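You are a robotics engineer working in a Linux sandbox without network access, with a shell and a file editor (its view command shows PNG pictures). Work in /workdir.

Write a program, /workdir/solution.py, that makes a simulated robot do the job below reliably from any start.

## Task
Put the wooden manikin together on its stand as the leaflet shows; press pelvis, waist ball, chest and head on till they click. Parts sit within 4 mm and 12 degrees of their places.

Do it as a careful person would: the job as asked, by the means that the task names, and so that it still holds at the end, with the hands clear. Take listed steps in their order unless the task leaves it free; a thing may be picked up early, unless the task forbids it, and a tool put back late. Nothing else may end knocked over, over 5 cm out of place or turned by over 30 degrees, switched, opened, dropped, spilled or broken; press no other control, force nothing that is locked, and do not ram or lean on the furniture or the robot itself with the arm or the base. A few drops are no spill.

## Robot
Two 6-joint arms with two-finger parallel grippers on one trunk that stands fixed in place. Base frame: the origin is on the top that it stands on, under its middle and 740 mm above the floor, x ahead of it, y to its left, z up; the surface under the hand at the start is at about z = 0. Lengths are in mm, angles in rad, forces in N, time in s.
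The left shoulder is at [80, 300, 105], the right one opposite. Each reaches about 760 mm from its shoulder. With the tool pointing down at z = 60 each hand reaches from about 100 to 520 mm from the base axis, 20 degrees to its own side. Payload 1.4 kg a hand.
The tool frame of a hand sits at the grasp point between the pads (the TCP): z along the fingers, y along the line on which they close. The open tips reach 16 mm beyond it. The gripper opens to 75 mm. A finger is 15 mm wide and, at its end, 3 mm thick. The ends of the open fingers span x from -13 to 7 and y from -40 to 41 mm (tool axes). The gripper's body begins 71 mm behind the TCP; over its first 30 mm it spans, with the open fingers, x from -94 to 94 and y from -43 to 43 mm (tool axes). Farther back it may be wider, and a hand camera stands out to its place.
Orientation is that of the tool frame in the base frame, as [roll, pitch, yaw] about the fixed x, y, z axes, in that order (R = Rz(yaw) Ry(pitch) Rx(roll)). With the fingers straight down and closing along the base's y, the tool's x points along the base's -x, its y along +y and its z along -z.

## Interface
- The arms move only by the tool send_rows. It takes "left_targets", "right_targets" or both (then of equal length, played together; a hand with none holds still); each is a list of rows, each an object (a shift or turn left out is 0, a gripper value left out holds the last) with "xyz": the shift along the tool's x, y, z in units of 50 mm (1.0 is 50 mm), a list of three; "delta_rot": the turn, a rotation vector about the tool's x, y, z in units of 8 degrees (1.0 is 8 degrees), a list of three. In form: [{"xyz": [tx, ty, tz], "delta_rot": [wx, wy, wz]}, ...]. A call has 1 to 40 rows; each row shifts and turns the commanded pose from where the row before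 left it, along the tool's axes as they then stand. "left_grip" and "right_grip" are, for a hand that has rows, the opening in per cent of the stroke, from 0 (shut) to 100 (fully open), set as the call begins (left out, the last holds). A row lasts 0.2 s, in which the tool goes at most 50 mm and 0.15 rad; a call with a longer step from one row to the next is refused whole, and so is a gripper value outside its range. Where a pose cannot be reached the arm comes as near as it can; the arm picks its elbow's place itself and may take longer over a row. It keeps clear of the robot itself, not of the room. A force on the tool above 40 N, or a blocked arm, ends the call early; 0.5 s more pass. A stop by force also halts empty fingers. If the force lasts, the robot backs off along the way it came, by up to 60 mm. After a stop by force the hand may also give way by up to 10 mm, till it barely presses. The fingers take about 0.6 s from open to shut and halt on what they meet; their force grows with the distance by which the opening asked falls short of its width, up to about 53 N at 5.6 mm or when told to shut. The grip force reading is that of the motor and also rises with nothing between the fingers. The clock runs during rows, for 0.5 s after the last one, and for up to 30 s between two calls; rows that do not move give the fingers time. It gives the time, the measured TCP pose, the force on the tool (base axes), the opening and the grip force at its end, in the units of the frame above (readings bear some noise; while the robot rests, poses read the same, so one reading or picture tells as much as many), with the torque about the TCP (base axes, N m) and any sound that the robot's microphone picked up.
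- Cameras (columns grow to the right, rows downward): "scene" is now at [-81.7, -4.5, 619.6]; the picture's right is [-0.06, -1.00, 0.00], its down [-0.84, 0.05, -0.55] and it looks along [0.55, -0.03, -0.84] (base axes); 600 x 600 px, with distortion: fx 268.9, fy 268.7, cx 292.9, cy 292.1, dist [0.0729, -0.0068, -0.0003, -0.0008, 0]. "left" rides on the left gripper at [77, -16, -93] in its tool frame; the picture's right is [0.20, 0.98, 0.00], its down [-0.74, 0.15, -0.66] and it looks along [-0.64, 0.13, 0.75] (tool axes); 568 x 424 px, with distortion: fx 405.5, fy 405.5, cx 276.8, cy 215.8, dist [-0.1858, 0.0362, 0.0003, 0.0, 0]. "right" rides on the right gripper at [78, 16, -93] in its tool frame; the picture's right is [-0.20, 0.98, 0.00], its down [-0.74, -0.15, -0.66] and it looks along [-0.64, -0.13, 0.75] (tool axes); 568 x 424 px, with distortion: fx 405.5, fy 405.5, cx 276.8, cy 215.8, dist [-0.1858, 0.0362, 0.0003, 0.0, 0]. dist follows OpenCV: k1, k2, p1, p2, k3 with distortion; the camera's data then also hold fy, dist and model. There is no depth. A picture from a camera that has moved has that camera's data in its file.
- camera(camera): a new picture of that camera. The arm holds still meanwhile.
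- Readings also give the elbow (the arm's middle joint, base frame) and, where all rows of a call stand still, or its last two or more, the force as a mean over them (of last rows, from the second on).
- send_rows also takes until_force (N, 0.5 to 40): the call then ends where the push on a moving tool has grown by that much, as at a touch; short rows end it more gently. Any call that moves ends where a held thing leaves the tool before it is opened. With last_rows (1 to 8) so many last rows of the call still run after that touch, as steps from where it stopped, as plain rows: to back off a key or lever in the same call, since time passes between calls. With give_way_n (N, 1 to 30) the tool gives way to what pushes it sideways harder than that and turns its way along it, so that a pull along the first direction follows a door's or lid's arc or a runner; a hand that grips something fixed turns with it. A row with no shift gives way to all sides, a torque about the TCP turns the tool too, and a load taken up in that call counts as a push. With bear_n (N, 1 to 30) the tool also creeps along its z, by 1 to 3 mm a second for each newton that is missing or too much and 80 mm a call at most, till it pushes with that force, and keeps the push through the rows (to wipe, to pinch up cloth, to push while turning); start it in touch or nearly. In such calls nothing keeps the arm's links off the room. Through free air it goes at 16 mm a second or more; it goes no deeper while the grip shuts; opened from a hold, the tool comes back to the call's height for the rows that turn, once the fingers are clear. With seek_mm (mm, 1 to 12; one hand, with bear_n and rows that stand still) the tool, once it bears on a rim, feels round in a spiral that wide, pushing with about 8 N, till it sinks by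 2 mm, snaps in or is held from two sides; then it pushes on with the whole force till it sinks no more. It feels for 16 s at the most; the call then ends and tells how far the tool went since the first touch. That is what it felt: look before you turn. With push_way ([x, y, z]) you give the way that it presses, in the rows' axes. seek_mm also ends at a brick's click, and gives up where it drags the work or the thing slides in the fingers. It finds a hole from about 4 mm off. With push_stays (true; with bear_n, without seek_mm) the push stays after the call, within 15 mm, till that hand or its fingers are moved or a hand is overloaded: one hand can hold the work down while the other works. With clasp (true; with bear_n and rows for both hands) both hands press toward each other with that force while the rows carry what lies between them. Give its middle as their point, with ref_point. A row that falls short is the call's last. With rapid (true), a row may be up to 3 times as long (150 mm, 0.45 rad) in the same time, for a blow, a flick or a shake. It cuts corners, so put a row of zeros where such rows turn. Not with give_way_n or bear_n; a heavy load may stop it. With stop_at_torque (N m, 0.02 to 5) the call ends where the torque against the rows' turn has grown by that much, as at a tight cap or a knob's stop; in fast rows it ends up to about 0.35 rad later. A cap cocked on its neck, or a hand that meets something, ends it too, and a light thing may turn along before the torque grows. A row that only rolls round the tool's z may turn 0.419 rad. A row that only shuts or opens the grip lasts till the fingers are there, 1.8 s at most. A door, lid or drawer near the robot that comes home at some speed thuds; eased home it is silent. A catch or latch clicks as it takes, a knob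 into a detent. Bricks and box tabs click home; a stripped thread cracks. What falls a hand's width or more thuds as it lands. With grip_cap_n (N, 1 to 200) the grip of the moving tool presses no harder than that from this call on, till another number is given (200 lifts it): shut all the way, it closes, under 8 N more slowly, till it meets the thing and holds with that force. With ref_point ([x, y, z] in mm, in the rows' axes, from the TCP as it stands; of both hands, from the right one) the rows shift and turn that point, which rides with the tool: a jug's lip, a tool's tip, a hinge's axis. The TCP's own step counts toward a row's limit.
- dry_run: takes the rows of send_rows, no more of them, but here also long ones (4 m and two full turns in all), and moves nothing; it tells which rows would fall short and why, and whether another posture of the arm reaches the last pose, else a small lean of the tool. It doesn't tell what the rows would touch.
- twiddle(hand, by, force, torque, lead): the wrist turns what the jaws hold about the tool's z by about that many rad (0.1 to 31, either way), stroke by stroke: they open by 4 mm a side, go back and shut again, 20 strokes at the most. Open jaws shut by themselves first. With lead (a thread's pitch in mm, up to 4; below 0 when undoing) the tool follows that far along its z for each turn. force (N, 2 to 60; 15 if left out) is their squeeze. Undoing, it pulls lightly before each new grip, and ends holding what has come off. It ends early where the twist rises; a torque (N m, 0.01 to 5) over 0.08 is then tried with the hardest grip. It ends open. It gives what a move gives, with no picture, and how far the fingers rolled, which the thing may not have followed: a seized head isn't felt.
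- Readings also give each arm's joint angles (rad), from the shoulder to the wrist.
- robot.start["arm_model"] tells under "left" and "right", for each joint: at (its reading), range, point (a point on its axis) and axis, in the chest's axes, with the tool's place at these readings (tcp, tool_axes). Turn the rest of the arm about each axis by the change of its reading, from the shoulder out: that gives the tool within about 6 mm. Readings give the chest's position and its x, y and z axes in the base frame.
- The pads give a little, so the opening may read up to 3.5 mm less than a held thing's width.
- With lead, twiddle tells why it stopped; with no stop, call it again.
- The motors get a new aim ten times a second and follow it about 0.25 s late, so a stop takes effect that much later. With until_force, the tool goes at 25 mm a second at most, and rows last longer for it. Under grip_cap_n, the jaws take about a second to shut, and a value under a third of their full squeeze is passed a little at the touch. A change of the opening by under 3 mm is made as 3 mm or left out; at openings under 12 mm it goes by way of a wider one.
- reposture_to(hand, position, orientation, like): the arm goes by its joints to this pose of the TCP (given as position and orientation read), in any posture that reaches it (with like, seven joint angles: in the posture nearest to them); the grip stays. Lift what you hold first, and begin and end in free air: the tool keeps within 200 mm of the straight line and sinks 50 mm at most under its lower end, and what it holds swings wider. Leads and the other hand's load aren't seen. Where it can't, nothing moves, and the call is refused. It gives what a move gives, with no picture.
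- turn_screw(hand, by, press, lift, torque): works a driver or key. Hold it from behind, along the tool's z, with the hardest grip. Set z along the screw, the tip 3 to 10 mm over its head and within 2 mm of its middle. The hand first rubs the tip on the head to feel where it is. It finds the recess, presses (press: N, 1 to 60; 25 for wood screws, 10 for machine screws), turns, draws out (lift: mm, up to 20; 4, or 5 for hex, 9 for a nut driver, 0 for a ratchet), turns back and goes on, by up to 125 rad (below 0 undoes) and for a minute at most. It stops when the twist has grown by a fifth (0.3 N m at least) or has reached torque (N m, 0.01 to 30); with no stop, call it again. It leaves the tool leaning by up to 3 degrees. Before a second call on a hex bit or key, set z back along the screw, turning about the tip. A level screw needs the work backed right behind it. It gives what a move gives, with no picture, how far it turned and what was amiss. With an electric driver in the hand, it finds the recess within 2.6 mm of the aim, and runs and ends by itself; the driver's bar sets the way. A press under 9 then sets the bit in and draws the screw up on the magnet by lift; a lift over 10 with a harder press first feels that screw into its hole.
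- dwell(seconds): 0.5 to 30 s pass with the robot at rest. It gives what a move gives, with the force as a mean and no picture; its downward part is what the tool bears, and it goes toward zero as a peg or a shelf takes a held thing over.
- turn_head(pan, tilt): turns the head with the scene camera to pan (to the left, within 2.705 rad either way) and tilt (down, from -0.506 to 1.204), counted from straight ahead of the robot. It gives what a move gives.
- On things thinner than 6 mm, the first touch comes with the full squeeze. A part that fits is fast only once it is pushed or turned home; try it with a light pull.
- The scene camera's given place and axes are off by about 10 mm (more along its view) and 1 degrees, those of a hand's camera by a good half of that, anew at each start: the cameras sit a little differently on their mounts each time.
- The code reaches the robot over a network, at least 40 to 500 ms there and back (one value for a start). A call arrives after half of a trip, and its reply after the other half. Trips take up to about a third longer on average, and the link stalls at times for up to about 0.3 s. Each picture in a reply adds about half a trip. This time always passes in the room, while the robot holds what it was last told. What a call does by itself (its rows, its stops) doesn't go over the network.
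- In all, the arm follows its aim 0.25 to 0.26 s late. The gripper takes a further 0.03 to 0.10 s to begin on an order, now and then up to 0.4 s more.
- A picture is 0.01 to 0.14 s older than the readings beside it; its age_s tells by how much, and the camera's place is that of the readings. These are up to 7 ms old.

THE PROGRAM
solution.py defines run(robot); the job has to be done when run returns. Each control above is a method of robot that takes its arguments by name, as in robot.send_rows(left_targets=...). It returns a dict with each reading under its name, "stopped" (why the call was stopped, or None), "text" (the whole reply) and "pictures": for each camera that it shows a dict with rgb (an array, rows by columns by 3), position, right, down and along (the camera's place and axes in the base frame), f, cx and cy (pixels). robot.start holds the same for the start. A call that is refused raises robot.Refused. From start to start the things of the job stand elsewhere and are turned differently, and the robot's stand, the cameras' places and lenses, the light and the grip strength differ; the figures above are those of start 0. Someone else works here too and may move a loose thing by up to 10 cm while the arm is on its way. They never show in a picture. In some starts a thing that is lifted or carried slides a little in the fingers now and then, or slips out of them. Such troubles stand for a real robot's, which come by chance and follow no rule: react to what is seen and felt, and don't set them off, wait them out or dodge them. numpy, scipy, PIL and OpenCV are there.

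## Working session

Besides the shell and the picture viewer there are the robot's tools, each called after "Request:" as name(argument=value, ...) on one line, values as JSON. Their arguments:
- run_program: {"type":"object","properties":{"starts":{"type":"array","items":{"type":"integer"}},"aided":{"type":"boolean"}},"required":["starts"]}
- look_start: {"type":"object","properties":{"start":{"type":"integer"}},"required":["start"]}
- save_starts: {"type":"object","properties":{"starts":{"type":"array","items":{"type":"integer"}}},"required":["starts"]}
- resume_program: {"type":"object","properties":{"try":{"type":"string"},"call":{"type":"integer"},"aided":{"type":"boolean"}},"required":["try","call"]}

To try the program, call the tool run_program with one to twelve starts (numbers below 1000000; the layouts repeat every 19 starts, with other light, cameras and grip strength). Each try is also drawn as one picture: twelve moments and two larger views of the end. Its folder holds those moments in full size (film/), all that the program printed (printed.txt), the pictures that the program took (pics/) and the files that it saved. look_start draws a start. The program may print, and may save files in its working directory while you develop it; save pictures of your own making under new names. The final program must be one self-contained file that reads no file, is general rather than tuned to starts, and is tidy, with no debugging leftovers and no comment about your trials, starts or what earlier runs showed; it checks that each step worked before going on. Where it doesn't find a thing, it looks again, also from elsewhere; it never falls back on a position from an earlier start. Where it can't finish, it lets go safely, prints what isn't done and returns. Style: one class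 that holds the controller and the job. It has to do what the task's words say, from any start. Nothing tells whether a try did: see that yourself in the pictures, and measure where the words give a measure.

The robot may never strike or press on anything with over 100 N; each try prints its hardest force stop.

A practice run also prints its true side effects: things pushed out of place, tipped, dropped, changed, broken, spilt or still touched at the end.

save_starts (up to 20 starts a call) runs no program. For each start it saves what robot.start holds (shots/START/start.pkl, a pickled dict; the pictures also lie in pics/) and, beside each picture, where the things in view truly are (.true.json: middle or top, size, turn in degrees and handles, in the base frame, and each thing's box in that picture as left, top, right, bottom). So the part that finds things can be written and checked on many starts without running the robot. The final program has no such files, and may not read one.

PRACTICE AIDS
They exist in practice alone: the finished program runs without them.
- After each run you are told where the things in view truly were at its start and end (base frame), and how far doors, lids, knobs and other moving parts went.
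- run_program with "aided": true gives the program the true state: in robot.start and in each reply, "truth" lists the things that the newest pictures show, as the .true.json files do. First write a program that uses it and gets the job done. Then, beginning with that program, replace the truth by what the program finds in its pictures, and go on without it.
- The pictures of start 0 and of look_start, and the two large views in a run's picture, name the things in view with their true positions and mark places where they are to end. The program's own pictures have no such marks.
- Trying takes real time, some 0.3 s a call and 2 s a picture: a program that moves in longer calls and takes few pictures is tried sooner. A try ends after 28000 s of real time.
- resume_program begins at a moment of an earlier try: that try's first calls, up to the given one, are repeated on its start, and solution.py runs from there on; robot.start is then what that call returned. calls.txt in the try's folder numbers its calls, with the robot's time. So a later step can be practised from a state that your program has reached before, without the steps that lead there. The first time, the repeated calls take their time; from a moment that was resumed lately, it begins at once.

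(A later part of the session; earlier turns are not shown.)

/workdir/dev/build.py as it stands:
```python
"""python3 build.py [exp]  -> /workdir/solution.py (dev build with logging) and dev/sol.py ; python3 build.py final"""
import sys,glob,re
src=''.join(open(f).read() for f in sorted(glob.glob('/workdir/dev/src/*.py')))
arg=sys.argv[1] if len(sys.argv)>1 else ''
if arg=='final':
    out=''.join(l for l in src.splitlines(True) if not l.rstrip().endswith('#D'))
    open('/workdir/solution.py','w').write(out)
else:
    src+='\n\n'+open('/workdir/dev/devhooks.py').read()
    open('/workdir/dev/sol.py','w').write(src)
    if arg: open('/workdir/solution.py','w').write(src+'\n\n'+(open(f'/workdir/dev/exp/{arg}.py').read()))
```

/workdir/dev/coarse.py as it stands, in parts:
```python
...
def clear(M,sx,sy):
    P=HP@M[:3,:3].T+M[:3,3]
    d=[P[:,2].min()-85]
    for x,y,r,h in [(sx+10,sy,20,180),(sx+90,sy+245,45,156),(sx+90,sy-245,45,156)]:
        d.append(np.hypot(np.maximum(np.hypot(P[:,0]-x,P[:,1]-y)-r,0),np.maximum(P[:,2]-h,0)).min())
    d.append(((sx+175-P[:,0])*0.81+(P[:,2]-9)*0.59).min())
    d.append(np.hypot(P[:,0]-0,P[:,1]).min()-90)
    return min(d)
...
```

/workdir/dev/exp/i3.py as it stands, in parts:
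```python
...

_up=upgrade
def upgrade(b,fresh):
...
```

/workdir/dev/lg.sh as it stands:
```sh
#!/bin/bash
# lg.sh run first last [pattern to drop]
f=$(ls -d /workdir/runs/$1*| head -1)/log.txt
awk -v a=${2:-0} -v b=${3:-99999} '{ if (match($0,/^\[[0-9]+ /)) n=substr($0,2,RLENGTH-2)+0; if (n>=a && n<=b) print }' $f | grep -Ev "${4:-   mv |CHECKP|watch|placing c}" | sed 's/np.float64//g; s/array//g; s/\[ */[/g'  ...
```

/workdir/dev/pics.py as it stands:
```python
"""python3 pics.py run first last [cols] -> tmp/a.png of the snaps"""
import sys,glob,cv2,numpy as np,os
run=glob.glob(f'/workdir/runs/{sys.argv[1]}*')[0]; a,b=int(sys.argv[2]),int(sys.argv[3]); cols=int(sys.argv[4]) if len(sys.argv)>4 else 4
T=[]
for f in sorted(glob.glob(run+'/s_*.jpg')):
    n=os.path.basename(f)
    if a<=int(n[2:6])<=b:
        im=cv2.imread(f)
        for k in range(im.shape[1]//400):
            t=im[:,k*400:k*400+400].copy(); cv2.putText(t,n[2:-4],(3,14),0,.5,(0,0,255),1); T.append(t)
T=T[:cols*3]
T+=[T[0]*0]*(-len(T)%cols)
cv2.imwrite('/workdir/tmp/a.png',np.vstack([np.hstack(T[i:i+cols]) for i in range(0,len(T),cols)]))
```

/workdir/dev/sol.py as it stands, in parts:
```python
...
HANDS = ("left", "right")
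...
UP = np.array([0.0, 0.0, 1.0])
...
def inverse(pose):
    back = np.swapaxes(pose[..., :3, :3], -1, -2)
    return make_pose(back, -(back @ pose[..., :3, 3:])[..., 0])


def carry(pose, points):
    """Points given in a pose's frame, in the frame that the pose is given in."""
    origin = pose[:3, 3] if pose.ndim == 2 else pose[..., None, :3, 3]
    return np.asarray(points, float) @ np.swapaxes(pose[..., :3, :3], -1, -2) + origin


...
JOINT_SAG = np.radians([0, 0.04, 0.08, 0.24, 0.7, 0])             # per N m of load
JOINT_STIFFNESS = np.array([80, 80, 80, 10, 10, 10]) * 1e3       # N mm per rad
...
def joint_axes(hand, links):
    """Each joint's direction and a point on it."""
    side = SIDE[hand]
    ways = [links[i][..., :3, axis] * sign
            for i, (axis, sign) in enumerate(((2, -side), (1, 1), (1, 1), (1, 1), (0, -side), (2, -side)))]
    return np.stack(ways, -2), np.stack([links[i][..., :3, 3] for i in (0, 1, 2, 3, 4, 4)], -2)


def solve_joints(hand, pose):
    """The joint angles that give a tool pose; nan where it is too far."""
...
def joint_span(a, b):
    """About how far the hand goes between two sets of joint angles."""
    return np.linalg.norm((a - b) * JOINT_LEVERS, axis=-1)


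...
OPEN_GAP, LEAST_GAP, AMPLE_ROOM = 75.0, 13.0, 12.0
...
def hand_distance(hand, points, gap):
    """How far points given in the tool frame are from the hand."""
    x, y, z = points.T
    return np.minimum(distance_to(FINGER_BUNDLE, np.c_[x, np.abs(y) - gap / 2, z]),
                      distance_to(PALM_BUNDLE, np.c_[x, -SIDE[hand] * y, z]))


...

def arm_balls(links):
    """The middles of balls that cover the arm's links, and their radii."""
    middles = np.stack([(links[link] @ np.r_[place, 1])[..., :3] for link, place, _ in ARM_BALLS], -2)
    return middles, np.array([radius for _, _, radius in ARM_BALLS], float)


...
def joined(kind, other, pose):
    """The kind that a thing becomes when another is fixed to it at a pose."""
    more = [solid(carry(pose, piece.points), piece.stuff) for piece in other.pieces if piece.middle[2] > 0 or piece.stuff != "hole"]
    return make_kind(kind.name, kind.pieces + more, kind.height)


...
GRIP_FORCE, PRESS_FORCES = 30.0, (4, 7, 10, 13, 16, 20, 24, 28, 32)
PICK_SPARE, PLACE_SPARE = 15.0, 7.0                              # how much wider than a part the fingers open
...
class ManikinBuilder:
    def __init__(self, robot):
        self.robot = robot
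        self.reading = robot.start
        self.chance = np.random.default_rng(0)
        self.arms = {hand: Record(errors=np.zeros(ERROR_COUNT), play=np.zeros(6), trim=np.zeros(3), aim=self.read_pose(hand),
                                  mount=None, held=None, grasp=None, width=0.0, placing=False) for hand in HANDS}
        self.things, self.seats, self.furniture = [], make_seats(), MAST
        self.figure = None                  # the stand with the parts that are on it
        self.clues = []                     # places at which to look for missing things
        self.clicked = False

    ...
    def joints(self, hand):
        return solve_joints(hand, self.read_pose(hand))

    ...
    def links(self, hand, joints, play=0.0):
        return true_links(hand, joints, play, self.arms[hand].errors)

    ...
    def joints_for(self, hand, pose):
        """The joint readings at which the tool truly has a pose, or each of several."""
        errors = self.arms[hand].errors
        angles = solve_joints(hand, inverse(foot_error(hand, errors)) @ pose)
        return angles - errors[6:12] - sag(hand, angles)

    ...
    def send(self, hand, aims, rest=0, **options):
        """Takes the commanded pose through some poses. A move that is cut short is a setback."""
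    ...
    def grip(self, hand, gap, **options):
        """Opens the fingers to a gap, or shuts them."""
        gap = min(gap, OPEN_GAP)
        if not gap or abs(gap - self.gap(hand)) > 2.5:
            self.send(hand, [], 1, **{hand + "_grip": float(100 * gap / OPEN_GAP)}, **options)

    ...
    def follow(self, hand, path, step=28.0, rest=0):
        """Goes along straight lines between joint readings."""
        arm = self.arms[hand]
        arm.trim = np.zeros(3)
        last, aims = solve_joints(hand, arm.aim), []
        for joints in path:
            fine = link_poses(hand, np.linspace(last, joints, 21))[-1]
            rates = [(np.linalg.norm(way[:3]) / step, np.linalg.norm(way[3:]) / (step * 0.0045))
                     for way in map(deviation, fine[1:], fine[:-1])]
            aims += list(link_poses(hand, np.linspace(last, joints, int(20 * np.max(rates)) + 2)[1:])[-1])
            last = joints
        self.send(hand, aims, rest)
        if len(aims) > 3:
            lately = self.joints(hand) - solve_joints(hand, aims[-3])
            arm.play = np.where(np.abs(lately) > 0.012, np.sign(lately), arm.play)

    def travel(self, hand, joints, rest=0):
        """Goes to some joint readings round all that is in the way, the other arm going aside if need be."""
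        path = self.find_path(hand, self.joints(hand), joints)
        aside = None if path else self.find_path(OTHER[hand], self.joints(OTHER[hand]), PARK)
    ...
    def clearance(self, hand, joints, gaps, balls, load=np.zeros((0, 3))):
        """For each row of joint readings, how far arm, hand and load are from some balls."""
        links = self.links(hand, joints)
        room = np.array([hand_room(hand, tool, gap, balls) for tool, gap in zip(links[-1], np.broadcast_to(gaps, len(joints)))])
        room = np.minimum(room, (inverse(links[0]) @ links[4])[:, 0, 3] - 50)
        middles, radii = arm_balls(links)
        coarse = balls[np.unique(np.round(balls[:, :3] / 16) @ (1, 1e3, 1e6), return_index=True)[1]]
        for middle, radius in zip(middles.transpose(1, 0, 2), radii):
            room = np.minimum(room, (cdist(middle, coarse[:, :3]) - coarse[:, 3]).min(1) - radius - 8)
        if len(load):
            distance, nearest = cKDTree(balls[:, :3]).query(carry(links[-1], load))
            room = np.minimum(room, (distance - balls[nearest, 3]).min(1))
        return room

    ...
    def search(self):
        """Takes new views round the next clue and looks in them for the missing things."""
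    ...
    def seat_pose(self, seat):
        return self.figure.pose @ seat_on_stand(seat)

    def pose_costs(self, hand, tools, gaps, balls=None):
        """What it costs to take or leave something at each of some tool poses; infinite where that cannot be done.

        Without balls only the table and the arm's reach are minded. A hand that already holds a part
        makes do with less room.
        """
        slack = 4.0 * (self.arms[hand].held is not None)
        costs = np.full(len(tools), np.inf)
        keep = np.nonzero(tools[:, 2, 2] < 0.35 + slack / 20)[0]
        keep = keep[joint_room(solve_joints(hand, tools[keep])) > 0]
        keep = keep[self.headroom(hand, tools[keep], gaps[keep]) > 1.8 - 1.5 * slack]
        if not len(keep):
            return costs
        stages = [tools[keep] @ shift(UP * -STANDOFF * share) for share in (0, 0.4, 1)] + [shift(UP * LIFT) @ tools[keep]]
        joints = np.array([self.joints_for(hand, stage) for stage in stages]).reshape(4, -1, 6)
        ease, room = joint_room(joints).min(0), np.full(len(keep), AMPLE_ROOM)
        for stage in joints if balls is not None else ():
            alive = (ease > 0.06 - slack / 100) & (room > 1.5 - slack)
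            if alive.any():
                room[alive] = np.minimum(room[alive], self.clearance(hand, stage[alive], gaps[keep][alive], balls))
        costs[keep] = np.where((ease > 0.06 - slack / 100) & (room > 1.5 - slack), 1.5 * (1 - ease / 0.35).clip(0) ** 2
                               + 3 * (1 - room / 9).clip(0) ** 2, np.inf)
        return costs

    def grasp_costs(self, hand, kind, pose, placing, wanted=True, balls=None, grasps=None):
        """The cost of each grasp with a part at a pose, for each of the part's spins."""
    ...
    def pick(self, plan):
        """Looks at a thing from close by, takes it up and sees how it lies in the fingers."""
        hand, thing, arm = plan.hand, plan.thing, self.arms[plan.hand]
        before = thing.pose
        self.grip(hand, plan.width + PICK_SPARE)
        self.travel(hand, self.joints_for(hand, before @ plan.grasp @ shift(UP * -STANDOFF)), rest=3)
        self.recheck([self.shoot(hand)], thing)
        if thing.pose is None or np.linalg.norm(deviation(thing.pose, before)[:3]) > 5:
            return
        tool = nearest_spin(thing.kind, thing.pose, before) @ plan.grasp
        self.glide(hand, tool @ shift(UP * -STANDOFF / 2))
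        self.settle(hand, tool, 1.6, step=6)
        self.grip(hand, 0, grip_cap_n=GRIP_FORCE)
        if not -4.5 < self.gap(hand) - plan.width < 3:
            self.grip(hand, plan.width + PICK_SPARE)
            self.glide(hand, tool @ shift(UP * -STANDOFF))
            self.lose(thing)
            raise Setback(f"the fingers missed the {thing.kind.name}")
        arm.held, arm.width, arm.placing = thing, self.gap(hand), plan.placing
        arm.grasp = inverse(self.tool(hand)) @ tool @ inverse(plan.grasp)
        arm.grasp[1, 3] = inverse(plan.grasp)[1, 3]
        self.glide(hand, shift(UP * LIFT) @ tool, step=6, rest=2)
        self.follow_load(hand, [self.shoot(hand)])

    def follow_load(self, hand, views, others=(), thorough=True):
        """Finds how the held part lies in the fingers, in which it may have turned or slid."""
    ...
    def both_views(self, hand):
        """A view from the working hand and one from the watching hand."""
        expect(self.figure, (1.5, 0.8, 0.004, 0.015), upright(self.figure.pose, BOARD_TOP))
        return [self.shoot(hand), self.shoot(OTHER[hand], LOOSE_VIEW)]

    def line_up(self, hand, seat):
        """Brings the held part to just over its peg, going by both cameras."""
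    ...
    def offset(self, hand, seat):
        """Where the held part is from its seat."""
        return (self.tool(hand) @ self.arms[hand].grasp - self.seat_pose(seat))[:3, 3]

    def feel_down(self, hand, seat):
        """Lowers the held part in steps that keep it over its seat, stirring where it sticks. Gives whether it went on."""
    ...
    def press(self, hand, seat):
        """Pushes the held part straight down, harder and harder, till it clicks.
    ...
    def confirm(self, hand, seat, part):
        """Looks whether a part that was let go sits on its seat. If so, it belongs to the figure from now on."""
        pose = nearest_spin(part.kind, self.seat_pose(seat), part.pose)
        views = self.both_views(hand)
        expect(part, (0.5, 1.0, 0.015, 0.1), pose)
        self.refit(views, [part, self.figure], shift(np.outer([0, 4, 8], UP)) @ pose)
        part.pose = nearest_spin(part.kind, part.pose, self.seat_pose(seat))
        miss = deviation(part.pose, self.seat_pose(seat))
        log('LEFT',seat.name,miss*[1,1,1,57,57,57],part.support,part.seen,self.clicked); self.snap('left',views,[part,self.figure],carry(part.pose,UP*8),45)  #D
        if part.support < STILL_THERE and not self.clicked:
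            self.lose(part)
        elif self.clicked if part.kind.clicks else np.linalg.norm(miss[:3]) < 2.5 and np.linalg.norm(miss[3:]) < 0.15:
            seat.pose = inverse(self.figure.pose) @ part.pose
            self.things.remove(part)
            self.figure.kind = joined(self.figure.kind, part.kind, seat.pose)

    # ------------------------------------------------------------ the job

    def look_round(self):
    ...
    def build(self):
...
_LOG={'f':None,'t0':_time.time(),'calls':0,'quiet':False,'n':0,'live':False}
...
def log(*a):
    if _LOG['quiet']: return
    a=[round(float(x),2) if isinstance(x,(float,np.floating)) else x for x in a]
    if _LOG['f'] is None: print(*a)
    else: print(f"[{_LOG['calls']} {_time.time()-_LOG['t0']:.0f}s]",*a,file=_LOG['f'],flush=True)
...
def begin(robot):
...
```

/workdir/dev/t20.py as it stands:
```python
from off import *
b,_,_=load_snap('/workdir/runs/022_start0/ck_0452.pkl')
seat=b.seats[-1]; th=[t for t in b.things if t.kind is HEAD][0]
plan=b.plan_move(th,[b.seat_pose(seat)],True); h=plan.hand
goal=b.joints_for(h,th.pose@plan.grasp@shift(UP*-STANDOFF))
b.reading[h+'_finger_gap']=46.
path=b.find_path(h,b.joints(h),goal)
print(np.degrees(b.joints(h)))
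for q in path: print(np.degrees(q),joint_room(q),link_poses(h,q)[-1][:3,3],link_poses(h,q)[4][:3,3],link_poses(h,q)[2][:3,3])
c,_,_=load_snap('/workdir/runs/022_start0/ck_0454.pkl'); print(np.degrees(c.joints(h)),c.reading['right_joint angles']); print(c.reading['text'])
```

```bash
cd /workdir/dev && cat > ed.py <<'E'
import glob
def sub(a,b):
    fs=[f for f in glob.glob('/workdir/dev/src/*.py') if a in open(f).read()]
    assert len(fs)==1 and open(fs[0]).read().count(a)==1,(fs,a)
    s=open(fs[0]).read(); open(fs[0],'w').write(s.replace(a,b))
def func(name,new,indent='    '):
    """replace a whole def"""
    import re
    pat=re.compile(r'^'+indent+'def '+name+r'\(.*?(?=^(?:'+indent+r'def |'+indent+r'# -----|\S)|\Z)',re.S|re.M)
    fs=[f for f in glob.glob('/workdir/dev/src/*.py') if pat.search(open(f).read())]
    assert len(fs)==1,(fs,name)
    s=open(fs[0]).read(); m=pat.search(s); old=m.group(0); tail=old[len(old.rstrip('\n')):]
    open(fs[0],'w').write(s[:m.start()]+(new.strip('\n')+tail if new else '')+s[m.end():])
E
python3 - <<'E'
from ed import *
sub('''        room = np.minimum(room, (inverse(links[0]) @ links[4])[:, 0, 3] - 50)
''','''        room = np.minimum(room, own_room(hand, links))
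        for barred in self.arms[hand].barred:
            room = np.minimum(room, joint_span(joints, barred) / 4 - 10)
''')
sub('''def arm_balls(links):''','''def own_room(hand, links):
    """For each of some postures, how far the open hand is from its own arm's foot and upper arm."""
    steps = np.outer([0, 30, 60, 90], UP)
    points = np.concatenate([carry(links[0], -steps), carry(links[1], steps)], 1)
    distances = hand_distance(hand, carry(inverse(links[-1]), points).reshape(-1, 3), OPEN_GAP).reshape(-1, 8)
    return np.minimum((distances - np.repeat([57, 40], 4)).min(1), (inverse(links[0]) @ links[4])[:, 0, 3] - 50)


def arm_balls(links):''')
sub('''mount=None, held=None, grasp=None, width=0.0, placing=False) for hand in HANDS}''','''mount=None, held=None, grasp=None, width=0.0, placing=False, barred=[], tried=[])
                     for hand in HANDS}''')
sub('''        self.send(hand, aims, rest)
        if len(aims) > 3:''','''        try:
            self.send(hand, aims, rest)
        except Setback:
            onward = solve_joints(hand, np.array(aims))
            nearest = joint_span(onward, self.joints(hand)).argmin()
            arm.barred.append(onward[min(nearest + 2, len(aims) - 1)])
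            raise
        if len(aims) > 3:''')
sub('''                               + 3 * (1 - room / 9).clip(0) ** 2, np.inf)
''','''                               + 3 * (1 - room / 9).clip(0) ** 2, np.inf)
        for tried in self.arms[hand].tried:
            costs[keep] += 2 * np.exp(-(np.nan_to_num(joint_span(joints[0], tried)) / 120) ** 2)
''')
sub('''        before = thing.pose
        self.grip(hand, plan.width + PICK_SPARE)
''','''        before = thing.pose
        arm.tried.append(self.joints_for(hand, before @ plan.grasp))
        self.grip(hand, plan.width + PICK_SPARE)
''')
sub('''            self.figure.kind = joined(self.figure.kind, part.kind, seat.pose)
''','''            self.figure.kind = joined(self.figure.kind, part.kind, seat.pose)
            for arm in self.arms.values():
                arm.tried.clear()
''')
s=open('exp/i3.py').read(); open('exp/i3.py','w').write(s[:s.index('_up=upgrade')])
E
python3 build.py i3; echo /workdir/runs/022_start0/ck_0452.pkl > resume.txt; head -c 600 ../runs/022_start0/calls.txt; tail -5 ../runs/022_start0/calls.txt | cut -c1-200; export OMP_NUM_THREADS=1; sed -i 's/^seat=/upgrade(b,ManikinBuilder(Still(0)).arms); seat=/' t20.py; python3 t20.py | head -5
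```

```text
1 1.4 s send_rows
2 3.6 s send_rows
3 4.8 s send_rows
4 7.4 s send_rows
5 12.2 s send_rows
6 12.3 s camera
7 16.8 s send_rows
8 16.9 s camera
9 19.7 s send_rows
10 19.8 s camera
11 24.3 s send_rows
12 24.4 s camera
13 28.1 s send_rows
14 28.1 s camera
15 30.6 s send_rows
16 30.7 s camera
17 32.9 s send_rows
18 33.0 s camera
19 35.5 s send_rows
20 35.5 s camera
21 39.4 s send_rows
22 39.5 s camera
23 42.3 s send_rows
24 42.4 s camera
25 45.0 s send_rows
26 45.1 s camera
27 49.0 s send_rows
28 49.0 s camera
29 53.7 s send_rows
30 58.8 s send_rows
31 58.8 s camera
32 61.1 s send_rows
33 61.2 s ca452 785.2 s camera
453 788.4 s send_rows
454 792.2 s send_rows
455 793.1 s send_rows
456 794.1 s send_rowsTraceback (most recent call last):
  File "/workdir/dev/t20.py", line 4, in <module>
    plan=b.plan_move(th,[b.seat_pose(seat)],True); h=plan.hand
                                                     ^^^^^^^^^
AttributeError: 'NoneType' object has no attribute 'hand'
```

Request:
resume_program(try="022_start0", call=452)

```text
start 0: the program ran to its end; ended at 1383 s after 342 calls; force stops 0; side effects: mk head is still touched; picture: runs/024_start0/film.png
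truly, at the start (base frame, mm): manikin foot middle [224.0, 218.0, 25.0], turned 157.0 degrees; manikin shin middle [381.0, 49.0, 44.0], turned -43.0 degrees; manikin thigh middle [231.0, 35.0, 46.0], turned -99.0 degrees; manikin foot middle [468.0, 127.0, 25.0], turned -140.0 degrees; manikin shin middle [215.0, 95.0, 44.0], turned -165.0 degrees; manikin thigh middle [221.0, -139.0, 46.0], turned 63.0 degrees; manikin arm middle [425.0, 211.0, 88.0], turned 90.0 degrees; manikin arm middle [425.0, -281.0, 88.0], turned -90.0 degrees; manikin pelvis middle [148.0, -69.0, 21.0], turned -13.0 degrees; manikin waist ball middle [307.0, -177.0, 26.0], turned -152.0 degrees; manikin chest middle [440.0, -23.0, 27.0], turned 173.0 degrees; manikin head middle [196.0, -292.0, 17.0], turned -118.0 degrees; folded orange t-shirt middle [335.0, 432.0, 31.0], turned -89.0 degrees; folded orange t-shirt middle [343.0, 437.0, 10.0], turned -91.0 degrees; blue towel middle [329.0, -541.0, 27.0], its own corners [[376.0, -579.0, 7.0], [429.0, -474.0, 9.0], [271.0, -449.0, 7.0], [244.0, -633.0, 50.0]], 24% lying open; white tray middle [370.0, -540.0, 13.0], turned -90.0 degrees
truly, at the end (base frame, mm): manikin foot middle [324.0, -21.0, 43.0], turned -90.0 degrees; manikin shin middle [335.0, -59.0, 82.0], turned 66.0 degrees; manikin thigh middle [335.0, -21.0, 142.0], turned -177.0 degrees; manikin foot middle [324.0, -59.0, 43.0], turned -91.0 degrees; manikin shin middle [335.0, -21.0, 82.0], turned 109.0 degrees; manikin thigh middle [335.0, -59.0, 142.0], turned 163.0 degrees; manikin arm middle [337.0, -3.0, 215.0], turned 87.0 degrees; manikin arm middle [332.0, -78.0, 215.0], turned -93.0 degrees; manikin pelvis middle [335.0, -40.0, 188.0], turned 88.0 degrees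; manikin waist ball middle [335.0, -40.0, 214.0], turned 129.0 degrees; manikin chest middle [335.0, -40.0, 251.0], turned 87.0 degrees; manikin head middle [334.0, -41.0, 321.0], turned 177.0 degrees; manikin stand middle [335.0, -40.0, 94.0], turned -90.0 degrees; manikin kit board middle [460.0, -40.0, 72.0], turned -90.0 degrees; manikin leaflet middle [607.0, -40.0, 142.0], turned -90.0 degrees
Setback: the head does not go on
Setback: the head does not go on
Setback: the head does not go on
```

```bash
cd /workdir/dev; ./lg.sh 024 452 560 "   mv |CHECKP|watch|placing c|guesses| mv " | head -70; ls ../runs/024_start0/s_* | head -20 | xargs -n1 basename | tr '\n' ' '; python3 pics.py 024 452 510
```

```text
[452 0s] resumed /workdir/runs/022_start0/ck_0452.pkl 784.9 785.2 [([304.4, 17.6, 294.4], [304.3, 17.6, 294.3]), ([320.6, -114.1, 323.7], [320.6, -114
[452 14s] PLAN head right 7.07 [211.4 -306.96 19.87] [355.94 -223.03 17.8 ] [-7.44 -1.58 30.03] [0.93 0.2 0.31]
[455 26s] recheck head [-1.84 0.73 0.58 0.2 1.62 -0.3 ] 0.86 95
[461 32s] in hand [0.78 -0.21 0.11 -1.68 -1.46 0.74] 0.56 83
[461 33s] no pose
[464 46s] in hand [0.49 0.25 0.29 0.5 0.07 0.75] 0.58 83
[470 58s] recheck head [-0.42 -0.21 -0.23 1.11 0.22 -0.48] 0.86 94
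[470 58s] PLAN head right 1.29 [356.24 -224.48 17.57] [333.4 -49.22 272.28] [-6.47 -4.7 32.5 ] [0.81 0.59 0. ]
[473 65s] recheck head [-0.98 -0.26 0.3 -0.84 0.69 0.14] 0.83 103
[479 73s] in hand [0.06 -0.5 -0.05 -0.55 0.06 0.19] 0.48 97
[483 93s] in hand [0.48 1.01 0.31 1.29 -0.28 -0.21] 0.61 152 ((0.69), 465, ([-0.7, 0.3, -0.1, -0.2, -0.1, 0.1]))
[483 93s] miss [-4.51 0.55 -8.46 -1.07 -0.31 0. ]
[487 100s] in hand [0.13 0.4 -0.21 0.37 -0.22 0.2 ] 0.57 150 ((0.65), 504, ([0. , 0.1, -0.3, -0.1, -0.1, -0.2]))
[487 100s] miss [-0.38 -0.24 -1.44 -0.59 -0.2 -0. ]
[488 104s] down [-0.39 -0.15 11.62] 0
[489 107s] down [-0. 0.01 9.46] 0
[490 111s] down [0.59 0.25 8.94] 1
[491 116s] down [0.48 0.48 8.68] 2
[492 122s] down [0.3 0.22 7.95] 3
[493 129s] down [-0.44 0.16 7.82] 4
[496 140s] in hand [0.2 0.79 0.14 1.39 -0.43 0.54] 0.55 152 ((0.65), 501, ([0.2, -0.1, -0.1, -0.1, -0.1, 0.1]))
[496 140s] miss [0.28 -0.81 -1.88 -1.73 -0.27 -0. ]
[500 147s] in hand [-0.07 0.18 -0.06 0.12 -0.03 0.29] 0.58 150 ((0.69), 499, ([-0.3, 0.1, -0.3, -0.2, -0.2, 0.1]))
[500 147s] miss [-0.06 -0.09 -0.87 -0.43 -0.57 0. ]
[501 152s] down [-0.41 1.51 12.39] 0
[502 155s] down [-0.13 1.04 10.78] 0
[503 158s] down [0.49 -0.07 9.14] 0
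[504 161s] down [0.45 0.15 8.76] 1
[505 166s] down [0.6 0.37 8.65] 2
[506 172s] down [0.22 0.17 8.17] 3
[507 179s] down [0.36 0.36 7.64] 4
[510 192s] in hand [0.42 0.75 -0.18 1.44 -0.57 0.33] 0.54 154 ((0.68), 492, ([0.1, 0. , 0.1, -0.1, -0.1, -0. ]))
[510 192s] miss [-0.22 -0.09 -0.92 -1.34 -0.96 -0. ]
[513 197s] in hand [-0.13 0.3 0.35 0.07 0.09 -0.04] 0.54 155 ((0.69), 493, ([-0.4, 0.3, -0.1, -0.1, -0.1, -0.1]))
[513 197s] miss [1.04 0.25 -0.07 -0.13 -0.83 0. ]
[514 201s] down [-0.94 0.47 13.56] 0
[515 204s] down [-0.67 0.46 10.09] 0
[516 208s] down [0.11 0.74 9.35] 1
[517 213s] down [0.61 0.88 8.96] 2
[518 218s] down [0.07 0.65 8.67] 3
[519 226s] down [-0.4 0.66 8.53] 4
[522 236s] in hand [-0.07 -0.11 0.06 0.07 0.06 0.49] 0.6 154 ((0.68), 481, ([-0.2, -0. , 0. , -0.1, -0. , 0.2]))
[522 236s] miss [0.81 -1.36 -7.88 -0.29 -0.52 0. ]
[527 245s] in hand [0.04 -0.01 -0.16 0.1 0.01 0.15] 0.57 152 ((0.69), 505, ([0.7, -1. , -0.2, -0.2, -0.1, -0.3]))
[527 245s] miss [0.83 -2.11 -0.55 -0.09 -0.79 0. ]
[532 254s] in hand [0.23 0.21 -0.03 0.57 -0.32 0.05] 0.57 142 ((0.68), 484, ([-0.4, 0.7, -0.2, -0.2, -0.1, 0.1]))
[532 254s] miss [-0.52 1.43 1.59 -0.55 -0.8 0. ]
[533 258s] down [0.1 -1.58 10.88] 0
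[534 261s] down [0.01 -0.2 9.38] 0
[535 265s] down [0.42 -0.03 8.84] 1
[536 270s] down [-0.08 -0.07 8.45] 2
[537 276s] down [0.52 0.5 8.48] 3
[538 284s] down [0.01 0.2 7.95] 4
[541 295s] in hand [0.07 0.36 0.07 0.81 -0.33 -0. ] 0.55 151 ((0.69), 492, ([-0. , -0.2, -0. , -0.1, -0.1, -0.1]))
[541 295s] miss [-0.18 0.64 0.13 -1.05 -0.55 0. ]
[546 305s] in hand [-0.06 0.15 -0.07 -0.05 -0.05 -0.22] 0.51 156 ((0.69), 491, ([-0. , 0.6, -0.3, -0.1, -0.1, 0. ]))
[546 305s] miss [0.41 0.11 -0.32 -0.36 -0.44 -0. ]
[547 310s] down [0.37 0.97 10.95] 0
[548 313s] down [0.58 0.82 10.44] 1
[549 318s] down [-0.51 0.2 9.2 ] 0
[550 322s] down [0.16 0.47 8.75] 1
[551 327s] down [-0.1 0.01 8.42] 2
[552 333s] down [0.03 0.06 8.22] 3
[553 341s] down [0.03 0.27 7.94] 4
[556 353s] in hand [0.17 0.23 0.09 -0.15 0.17 -0.17] 0.51 155 ((0.69), 498, ([-0.1, 0.5, 0.2, -0. , -0.1, 0.1]))
[556 353s] miss [0.11 -0.08 -1.84 0.83 -1.46 -0. ]
[559 359s] in hand [-0.08 -0.17 0.55 0.18 0.01 -0. ] 0.55 155 ((0.69), 493, ([-0. , -0.6, 0.1, -0.1, -0.1, -0.1]))
[559 359s] miss [0.47 -0.29 0.44 0.21 -0.8 -0. ]
[560 364s] down [-0.61 0.99 12.71] 0
s_0455_re.jpg s_0461_held.jpg s_0464_held.jpg s_0470_re.jpg s_0473_re.jpg s_0479_held.jpg s_0483_held.jpg s_0487_held.jpg s_0496_held.jpg s_0500_held.jpg s_0510_held.jpg s_0513_held.jpg s_0522_held.jpg s_0527_held.jpg s_0532_held.jpg s_0541_held.jpg s_0546_held.jpg s_0556_held.jpg s_0559_held.jpg s_0572_held.jpg 
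```

View /workdir/tmp/a.png

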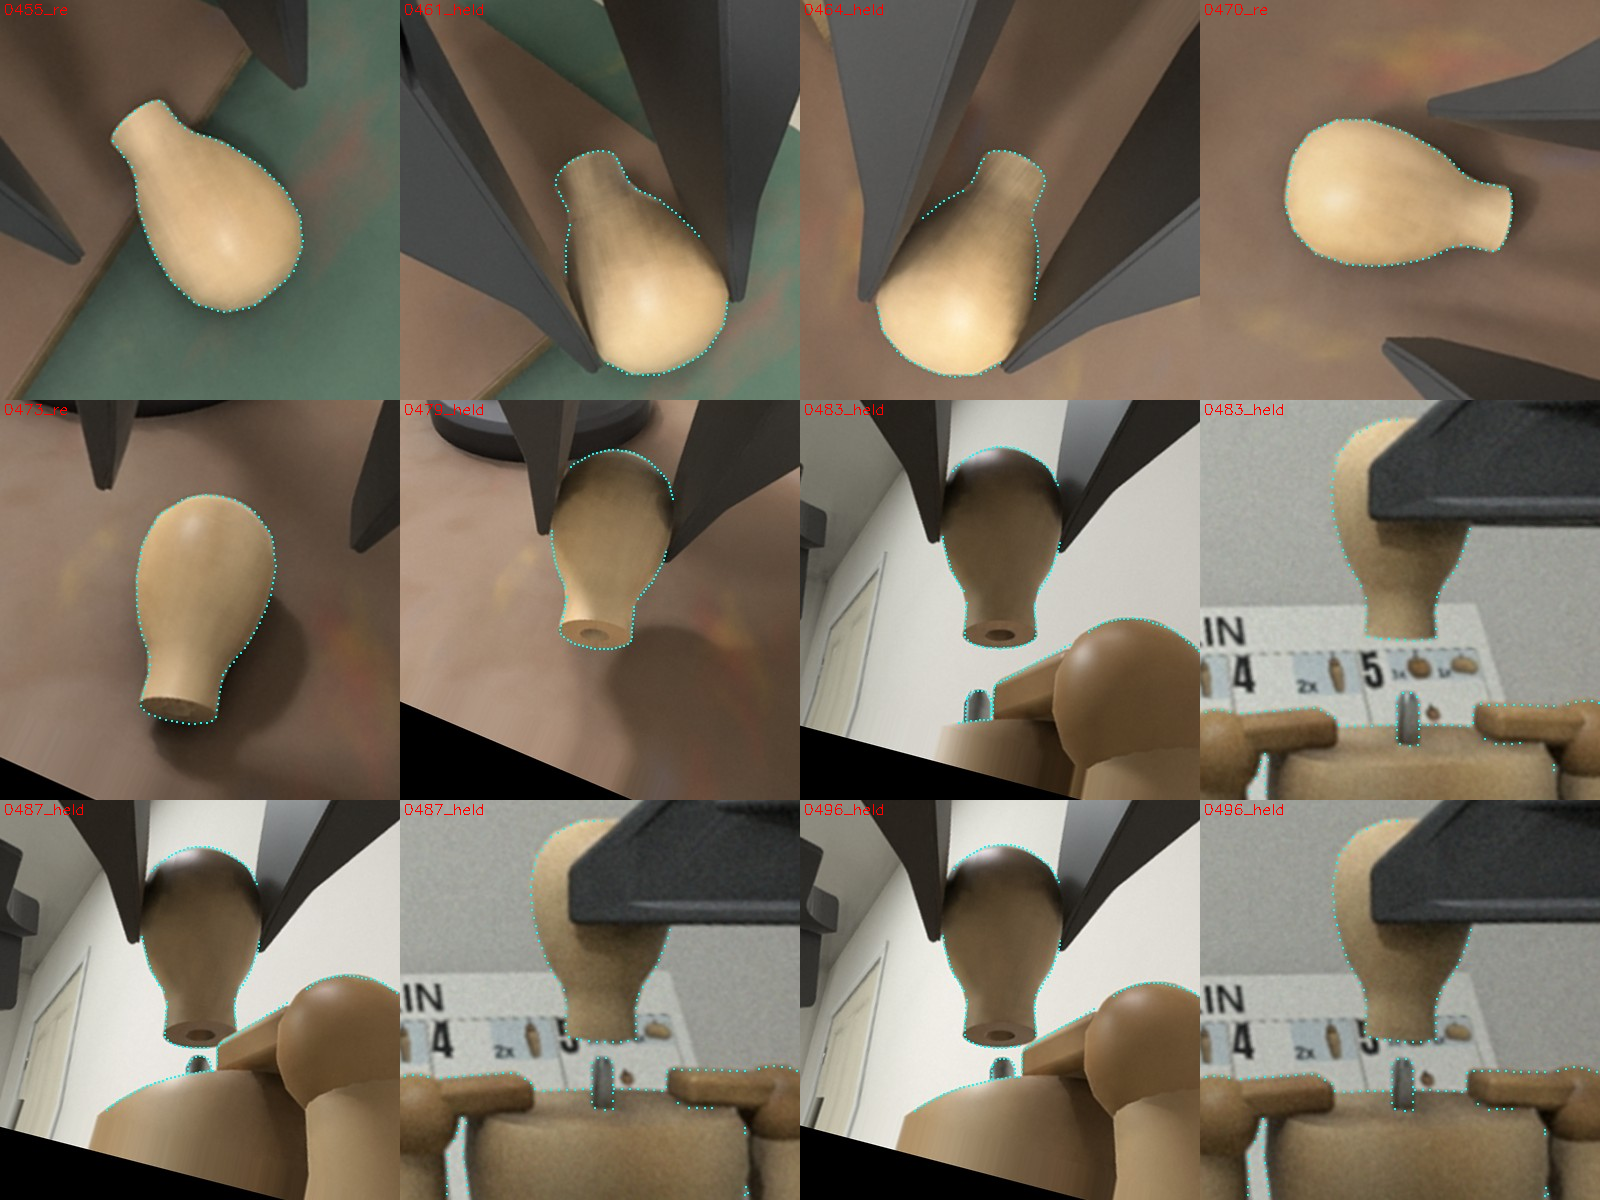

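```bash
cd /workdir/dev && ./lg.sh 021 290 394 "CHECKP|watch|placing c|guesses| mv |in hand|recheck" | grep -E "down|press|seated|LEFT|PLAN" | head -60; W=170 ./lg.sh 024 487 494 "CHECKP|guesses"
```

```text
[300 652s] down [-0.6 -0.06 13.13] 0
[301 654s] down [-0.3 -0.62 10.93] 0
[302 656s] down [0.01 0.44 7.5 ] 0
[303 662s] down [-0.23 -0.28 2.14] 0
[305 665s] seated [-0.09 -0.15 1.95]
[307 674s] press 4 [-0.03 0.44 -0.87] [0.34, -1.56, 4.21] False
[308 679s] press 7 [-0.46 0.33 -2.14] [-0.28, 1.42, 5.22] False
[309 683s] press 10 [-1.76 -0.51 -3.03] [0.03, 1.82, 6.93] True
[315 694s] LEFT pelvis [0.32 0. -0.91 -0.04 0.92 1.34] 0.58 187 True
[315 696s] PLAN waist ball left 1.53 [302.41 -185.19 8.78] [334.91 -48.41 196.97] [-3.63 0.77 17.85] [0.73 -0.15 -0.67]
[339 748s] down [0.2 -0.87 10.89] 0
[340 752s] down [-0.07 -0.09 8.9 ] 0
[341 755s] down [-0.05 0.07 3.23] 0
[342 759s] down [0.32 -0.34 1.96] 0
[344 761s] seated [-0.36 -0.46 1.86]
[346 769s] press 4 [-0.69 0.42 0.69] [-1.87, 0.9, 1.89] False
[347 773s] press 7 [-0.88 0.09 -0.12] [-2.04, 1.76, 4.81] False
[348 777s] press 10 [-0.5 0.5 -0.89] [2.14, -0.73, 10.92] False
[349 781s] press 13 [-1.17 1.13 -1.96] [1.27, -0.33, 14.0] False
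[350 785s] press 16 [-1.38 1.91 -3.49] [-2.02, 1.4, 13.25] True
[356 796s] LEFT waist ball [-0.32 0.02 0.37 0.06 -0.66 -0. ] 0.67 118 True
[356 797s] PLAN chest left 2.12 [434.4 -65.25 24.78] [333.61 -47.4 219.73] [-4.57 0. 44.03] [0.91 0. -0.41]
[379 844s] down [-0.23 0.25 11.38] 0
[380 846s] down [0.31 -0.41 8.04] 0
[381 850s] down [0.17 -0.26 2.03] 0
[383 851s] seated [0.14 0.26 2.2 ]
[385 858s] press 4 [-0.27 0.34 1.44] [-0.82, 2.99, 0.55] False
[386 862s] press 7 [-0.72 0.17 0.56] [-0.91, 2.19, 3.89] False
[387 866s] press 10 [-0.76 0.36 -0.34] [-0.63, 2.53, 7.17] False
[388 870s] press 13 [-1.8 0.89 -1.68] [-0.9, 2.37, 8.8] True
[394 880s] LEFT chest [0.25 0.11 0.12 0.06 -0.17 1.26] 0.63 249 True
[394 882s] PLAN arm left 2.13 [429.36 179.75 142.56] [335.36 -26.65 271.53] [-1.68 31.25 4.2 ] [0.21 -0.78 -0.59]
[487 100s] in hand [0.13 0.4 -0.21 0.37 -0.22 0.2 ] 0.57 150 ((0.65), 504, ([0. , 0.1, -0.3, -0.1, -0.1, -0.2]))
[487 100s] miss [-0.38 -0.24 -1.44 -0.59 -0.2 -0. ]
[488 104s] mv r 5 at [329.5 -56.9 315.5] lag [1.3 -0.2 0.2] F [0.9, 0.9, 1.0] gap 30.0 26.3 
[488 104s] down [-0.39 -0.15 11.62] 0
[489 107s] mv r 5 at [329.8 -56.8 313.3] lag [1.4 -0.3 1. ] F [0.8, 0.8, 1.1] gap 30.0 26.4 
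[489 107s] down [-0. 0.01 9.46] 0
[490 111s] mv r 5 at [330.1 -56.7 312.8] lag [1.8 -0.4 3.4] F [0.8, 0.7, 1.5] gap 30.0 26.1 
[490 111s] down [0.59 0.25 8.94] 1
[491 116s] mv r 8 at [330. -56.5 312.5] lag [1.9 -0. 4.6] F [0.7, 0.0, 1.6] gap 30.0 26.3 
[491 116s] down [0.48 0.48 8.68] 2
[492 122s] mv r 10 at [329.5 -56.9 311.7] lag [1.7 -0.1 5.3] F [0.6, 0.2, 2.0] gap 30.0 26.4 
[492 122s] down [0.3 0.22 7.95] 3
[493 129s] mv r 13 at [328.6 -57. 311.5] lag [0.9 -0.1 6.6] F [0.3, -0.7, 0.8] gap 30.0 25.7 
[493 129s] down [-0.44 0.16 7.82] 4
[494 138s] mv r 18 at [329.7 -56.9 320.2] lag [1.4 -0.4 -4.3] F [-0.1, -1.3, -0.6] gap 30.0 26.2 
```

```bash
cd /workdir/dev && ls ../runs/024_start0/ck_* | xargs -n1 basename | tr '\n' ' '; cat > exp/h1.py <<'E'
def ins(self,hand,seat):
    self.line_up(hand,seat); self.feel_down(hand,seat)
    self.follow_load(hand,self.both_views(hand),[self.figure]); log('stall',self.offset(hand,seat))
    self.press(hand,seat)
    self.follow_load(hand,self.both_views(hand),[self.figure]); log('pressed',self.offset(hand,seat),self.clicked)
    if not self.clicked:
        self.press(hand,seat)
        self.follow_load(hand,self.both_views(hand),[self.figure]); log('pressed',self.offset(hand,seat),self.clicked)
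    if not self.clicked: raise Exception('end')
ManikinBuilder.insert=ins
def run(robot):
    b=begin(robot); _LOG['most']=0
    try: b.build()
    except Exception: log(_tb.format_exc())
E
python3 build.py h1; echo /workdir/runs/024_start0/ck_0479.pkl > resume.txt
```

```text
ck_0452.pkl ck_0461.pkl ck_0462.pkl ck_0470.pkl ck_0479.pkl ck_0567.pkl ck_0664.pkl 
```

Request:
resume_program(try="024_start0", call=479)

```text
start 0: the program ran to its end; ended at 919 s after 33 calls; force stops 0; side effects: mk head is still touched; picture: runs/025_start0/film.png
truly, at the start (base frame, mm): manikin foot middle [224.0, 218.0, 25.0], turned 157.0 degrees; manikin shin middle [381.0, 49.0, 44.0], turned -43.0 degrees; manikin thigh middle [231.0, 35.0, 46.0], turned -99.0 degrees; manikin foot middle [468.0, 127.0, 25.0], turned -140.0 degrees; manikin shin middle [215.0, 95.0, 44.0], turned -165.0 degrees; manikin thigh middle [221.0, -139.0, 46.0], turned 63.0 degrees; manikin arm middle [425.0, 211.0, 88.0], turned 90.0 degrees; manikin arm middle [425.0, -281.0, 88.0], turned -90.0 degrees; manikin pelvis middle [148.0, -69.0, 21.0], turned -13.0 degrees; manikin waist ball middle [307.0, -177.0, 26.0], turned -152.0 degrees; manikin chest middle [440.0, -23.0, 27.0], turned 173.0 degrees; manikin head middle [196.0, -292.0, 17.0], turned -118.0 degrees; folded orange t-shirt middle [335.0, 432.0, 31.0], turned -89.0 degrees; folded orange t-shirt middle [343.0, 437.0, 10.0], turned -91.0 degrees; blue towel middle [329.0, -541.0, 27.0], its own corners [[376.0, -579.0, 7.0], [429.0, -474.0, 9.0], [271.0, -449.0, 7.0], [244.0, -633.0, 50.0]], 24% lying open; white tray middle [370.0, -540.0, 13.0], turned -90.0 degrees
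truly, at the end (base frame, mm): manikin foot middle [324.0, -21.0, 43.0], turned -90.0 degrees; manikin shin middle [335.0, -59.0, 82.0], turned 66.0 degrees; manikin thigh middle [335.0, -21.0, 142.0], turned -177.0 degrees; manikin foot middle [324.0, -59.0, 43.0], turned -91.0 degrees; manikin shin middle [335.0, -21.0, 82.0], turned 109.0 degrees; manikin thigh middle [335.0, -59.0, 142.0], turned 164.0 degrees; manikin arm middle [337.0, -3.0, 215.0], turned 87.0 degrees; manikin arm middle [332.0, -77.0, 215.0], turned -93.0 degrees; manikin pelvis middle [335.0, -40.0, 188.0], turned 88.0 degrees; manikin waist ball middle [335.0, -40.0, 214.0], turned 129.0 degrees; manikin chest middle [335.0, -40.0, 251.0], turned 87.0 degrees; manikin head middle [335.0, -40.0, 300.0], turned 166.0 degrees; manikin stand middle [335.0, -40.0, 94.0], turned -90.0 degrees; manikin kit board middle [460.0, -40.0, 72.0], turned -90.0 degrees; manikin leaflet middle [607.0, -40.0, 142.0], turned -90.0 degrees
```

```bash
cd /workdir/dev && ./lg.sh 025 479 560 "CHECKP|watch|placing c|guesses| mv " | head -50; python3 pics.py 025 488 520
```

```text
[479 0s] resumed /workdir/runs/024_start0/ck_0479.pkl 851.8 851.9 [([304.3, 414.3, 250.0], [304.1, 414.1, 250.0]), ([367.3, -182.6, 57.6], [367.4, -18
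[483 41s] in hand [0.48 1.25 0.2 1.36 -0.37 0.43] 0.62 151 ((0.71), 462, ([-0.7, 0.1, -0.2, -0.2, -0.1, 0.1]))
[483 41s] miss [-4.24 0.57 -9.04 -0.99 -0.27 -0. ]
[487 49s] in hand [0.08 -0.1 0.11 0.31 -0.11 -0.62] 0.55 148 ((0.67), 502, ([-0.1, 0.3, -0.1, -0.1, -0.1, -0.2]))
[487 49s] miss [-0.27 0.48 -1.31 -0.26 -0.26 -0. ]
[488 53s] down [-0.38 -0.76 11.54] 0
[489 56s] down [0.01 0.02 8.95] 0
[490 60s] down [0.34 -0.08 8.88] 1
[491 65s] down [0.49 0.33 8.74] 2
[492 71s] down [0.73 0.09 8.3 ] 3
[493 78s] down [0.23 0.04 7.78] 4
[495 81s] in hand [-0.25 -0.03 0.17 -0.68 0.2 -0.48] 0.54 117 ((0.63), 500, ([-0.2, 0. , -0.6, -0.1, -0. , 0.2]))
[495 81s] stall [-0.36 -0. 8.44]
[497 90s] press 4 [-0.86 -0.42 6.16] [-0.07, 0.96, 5.65] False
[498 94s] press 7 [-0.99 -0.52 3.55] [0.14, -0.31, 6.03] False
[499 98s] press 10 [-1.82 0.11 0.4 ] [0.04, -0.26, 9.82] False
[500 103s] press 13 [-0.67 -0.56 -4.12] [-0.23, 0.43, 11.19] False
[503 111s] in hand [0.23 0.11 -0.22 0.69 -0.05 0.09] 0.5 105 ((0.63), 495, ([-0.2, 0.2, -0.6, -0.2, -0.1, 0.1]))
[503 111s] pressed [-0.31 0.08 4.48] False
[505 119s] press 4 [-0.66 0.07 3.15] [-0.31, -0.96, 3.38] False
[506 123s] press 7 [-0.87 -0.45 2.05] [0.0, -1.03, 6.07] False
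[507 128s] press 10 [-0.92 -0.63 -0.5 ] [-0.6, 0.01, 9.51] False
[508 132s] press 13 [-0.44 -0.13 -4.34] [-0.91, -1.2, 9.7] False
[509 136s] press 16 [-1.06 -0.37 -5.88] [0.37, -0.82, 15.1] False
[512 146s] in hand [-0.35 0.61 0.7 0.29 0.41 0.35] 0.52 104 ((0.64), 496, ([0.5, -0.3, -0.1, -0.2, -0. , 0.1]))
[512 146s] pressed [-0.63 0.22 3.83] False
[512 146s] Traceback (most recent call last):
 File "solution.py", line 1933, in run
 try: b.build()
 ~~~~~~~^^
 File "solution.py", line 1808, in build
 self.advance([seat for seat in empty if seat.kind is empty[0].kind])
 ~~~~~~~~~~~~^^^^^^^^^^^^^^^^^^^^^^^^^^^^^^^^^^^^^^^^^^^^^^^^^^^^^^^^
 File "solution.py", line 1784, in advance
 self.deliver(holding[0], seats)
 ~~~~~~~~~~~~^^^^^^^^^^^^^^^^^^^
 File "solution.py", line 1765, in deliver
 return self.fit_part(hand, seats[found[0]], found[1])
 ~~~~~~~~~~~~~^^^^^^^^^^^^^^^^^^^^^^^^^^^^^^^^^
 File "solution.py", line 1707, in fit_part
 self.insert(hand, seat)
 ~~~~~~~~~~~^^^^^^^^^^^^
 File "solution.py", line 1929, in ins
 if not self.clicked: raise Exception('end')
 ^^^^^^^^^^^^^^^^^^^^^^
Exception: end
```

View /workdir/tmp/a.png

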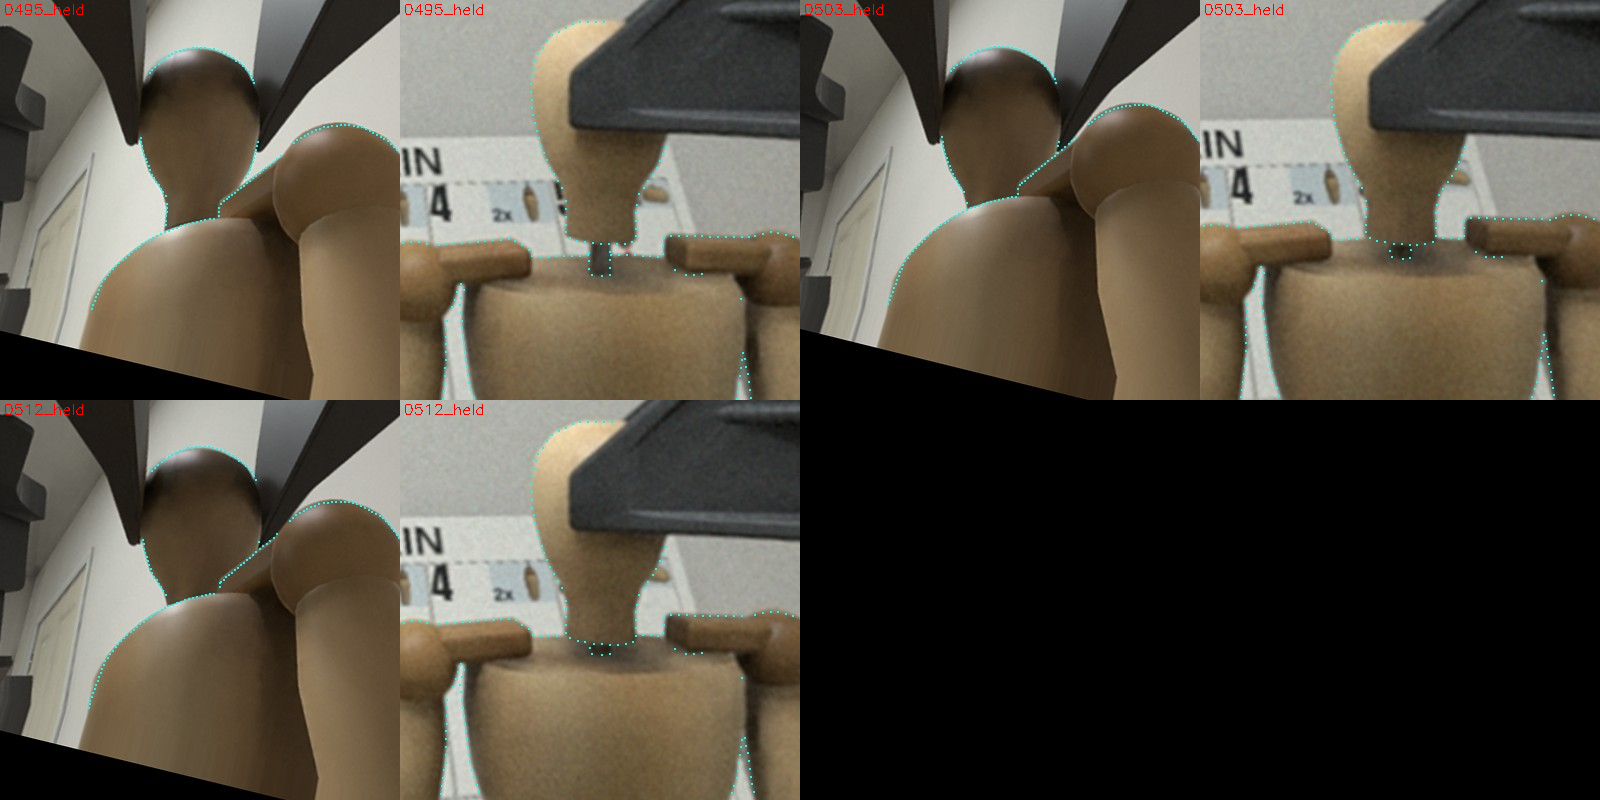

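```bash
cd /workdir/dev && python3 - <<'E'
from ed import *
func('press','''
    def press(self, hand, seat):
        """Pushes the held part straight down, harder and harder, till it clicks.

        The joints are springs, so each is commanded past its place by what its share of the push takes.
        """
        arm, start = self.arms[hand], self.offset(hand, seat)
        resting_joints, trim = solve_joints(hand, arm.aim), arm.trim
        ways, points = joint_axes(hand, self.links(hand, self.joints(hand)))
        levers = np.cross(ways, self.seat_pose(seat)[:3, 3] - points)
        unread = JOINT_SAG[:, None] / 1000 * levers
        give, push = levers / JOINT_STIFFNESS[:, None] + unread, np.zeros(3)
        self.grip(hand, 0, grip_cap_n=200)
        for force in PRESS_FORCES:
            slip = self.offset(hand, seat) + levers.T @ unread @ push - start * (1, 1, 0)
            log('  press',push,slip,self.reading.get(hand+'_mean force'),self.clicked)  #D
            if self.clicked or np.linalg.norm(slip[:2]) > 5 or slip[2] < -8:
                break
            push = np.r_[0.5 * slip[:2], force]
            self.follow(hand, [resting_joints - give @ push], step=6, rest=2)
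        self.follow(hand, [resting_joints], step=12, rest=1)
        arm.trim = trim
''')
E
python3 build.py h1
```

```text
(no output)
```

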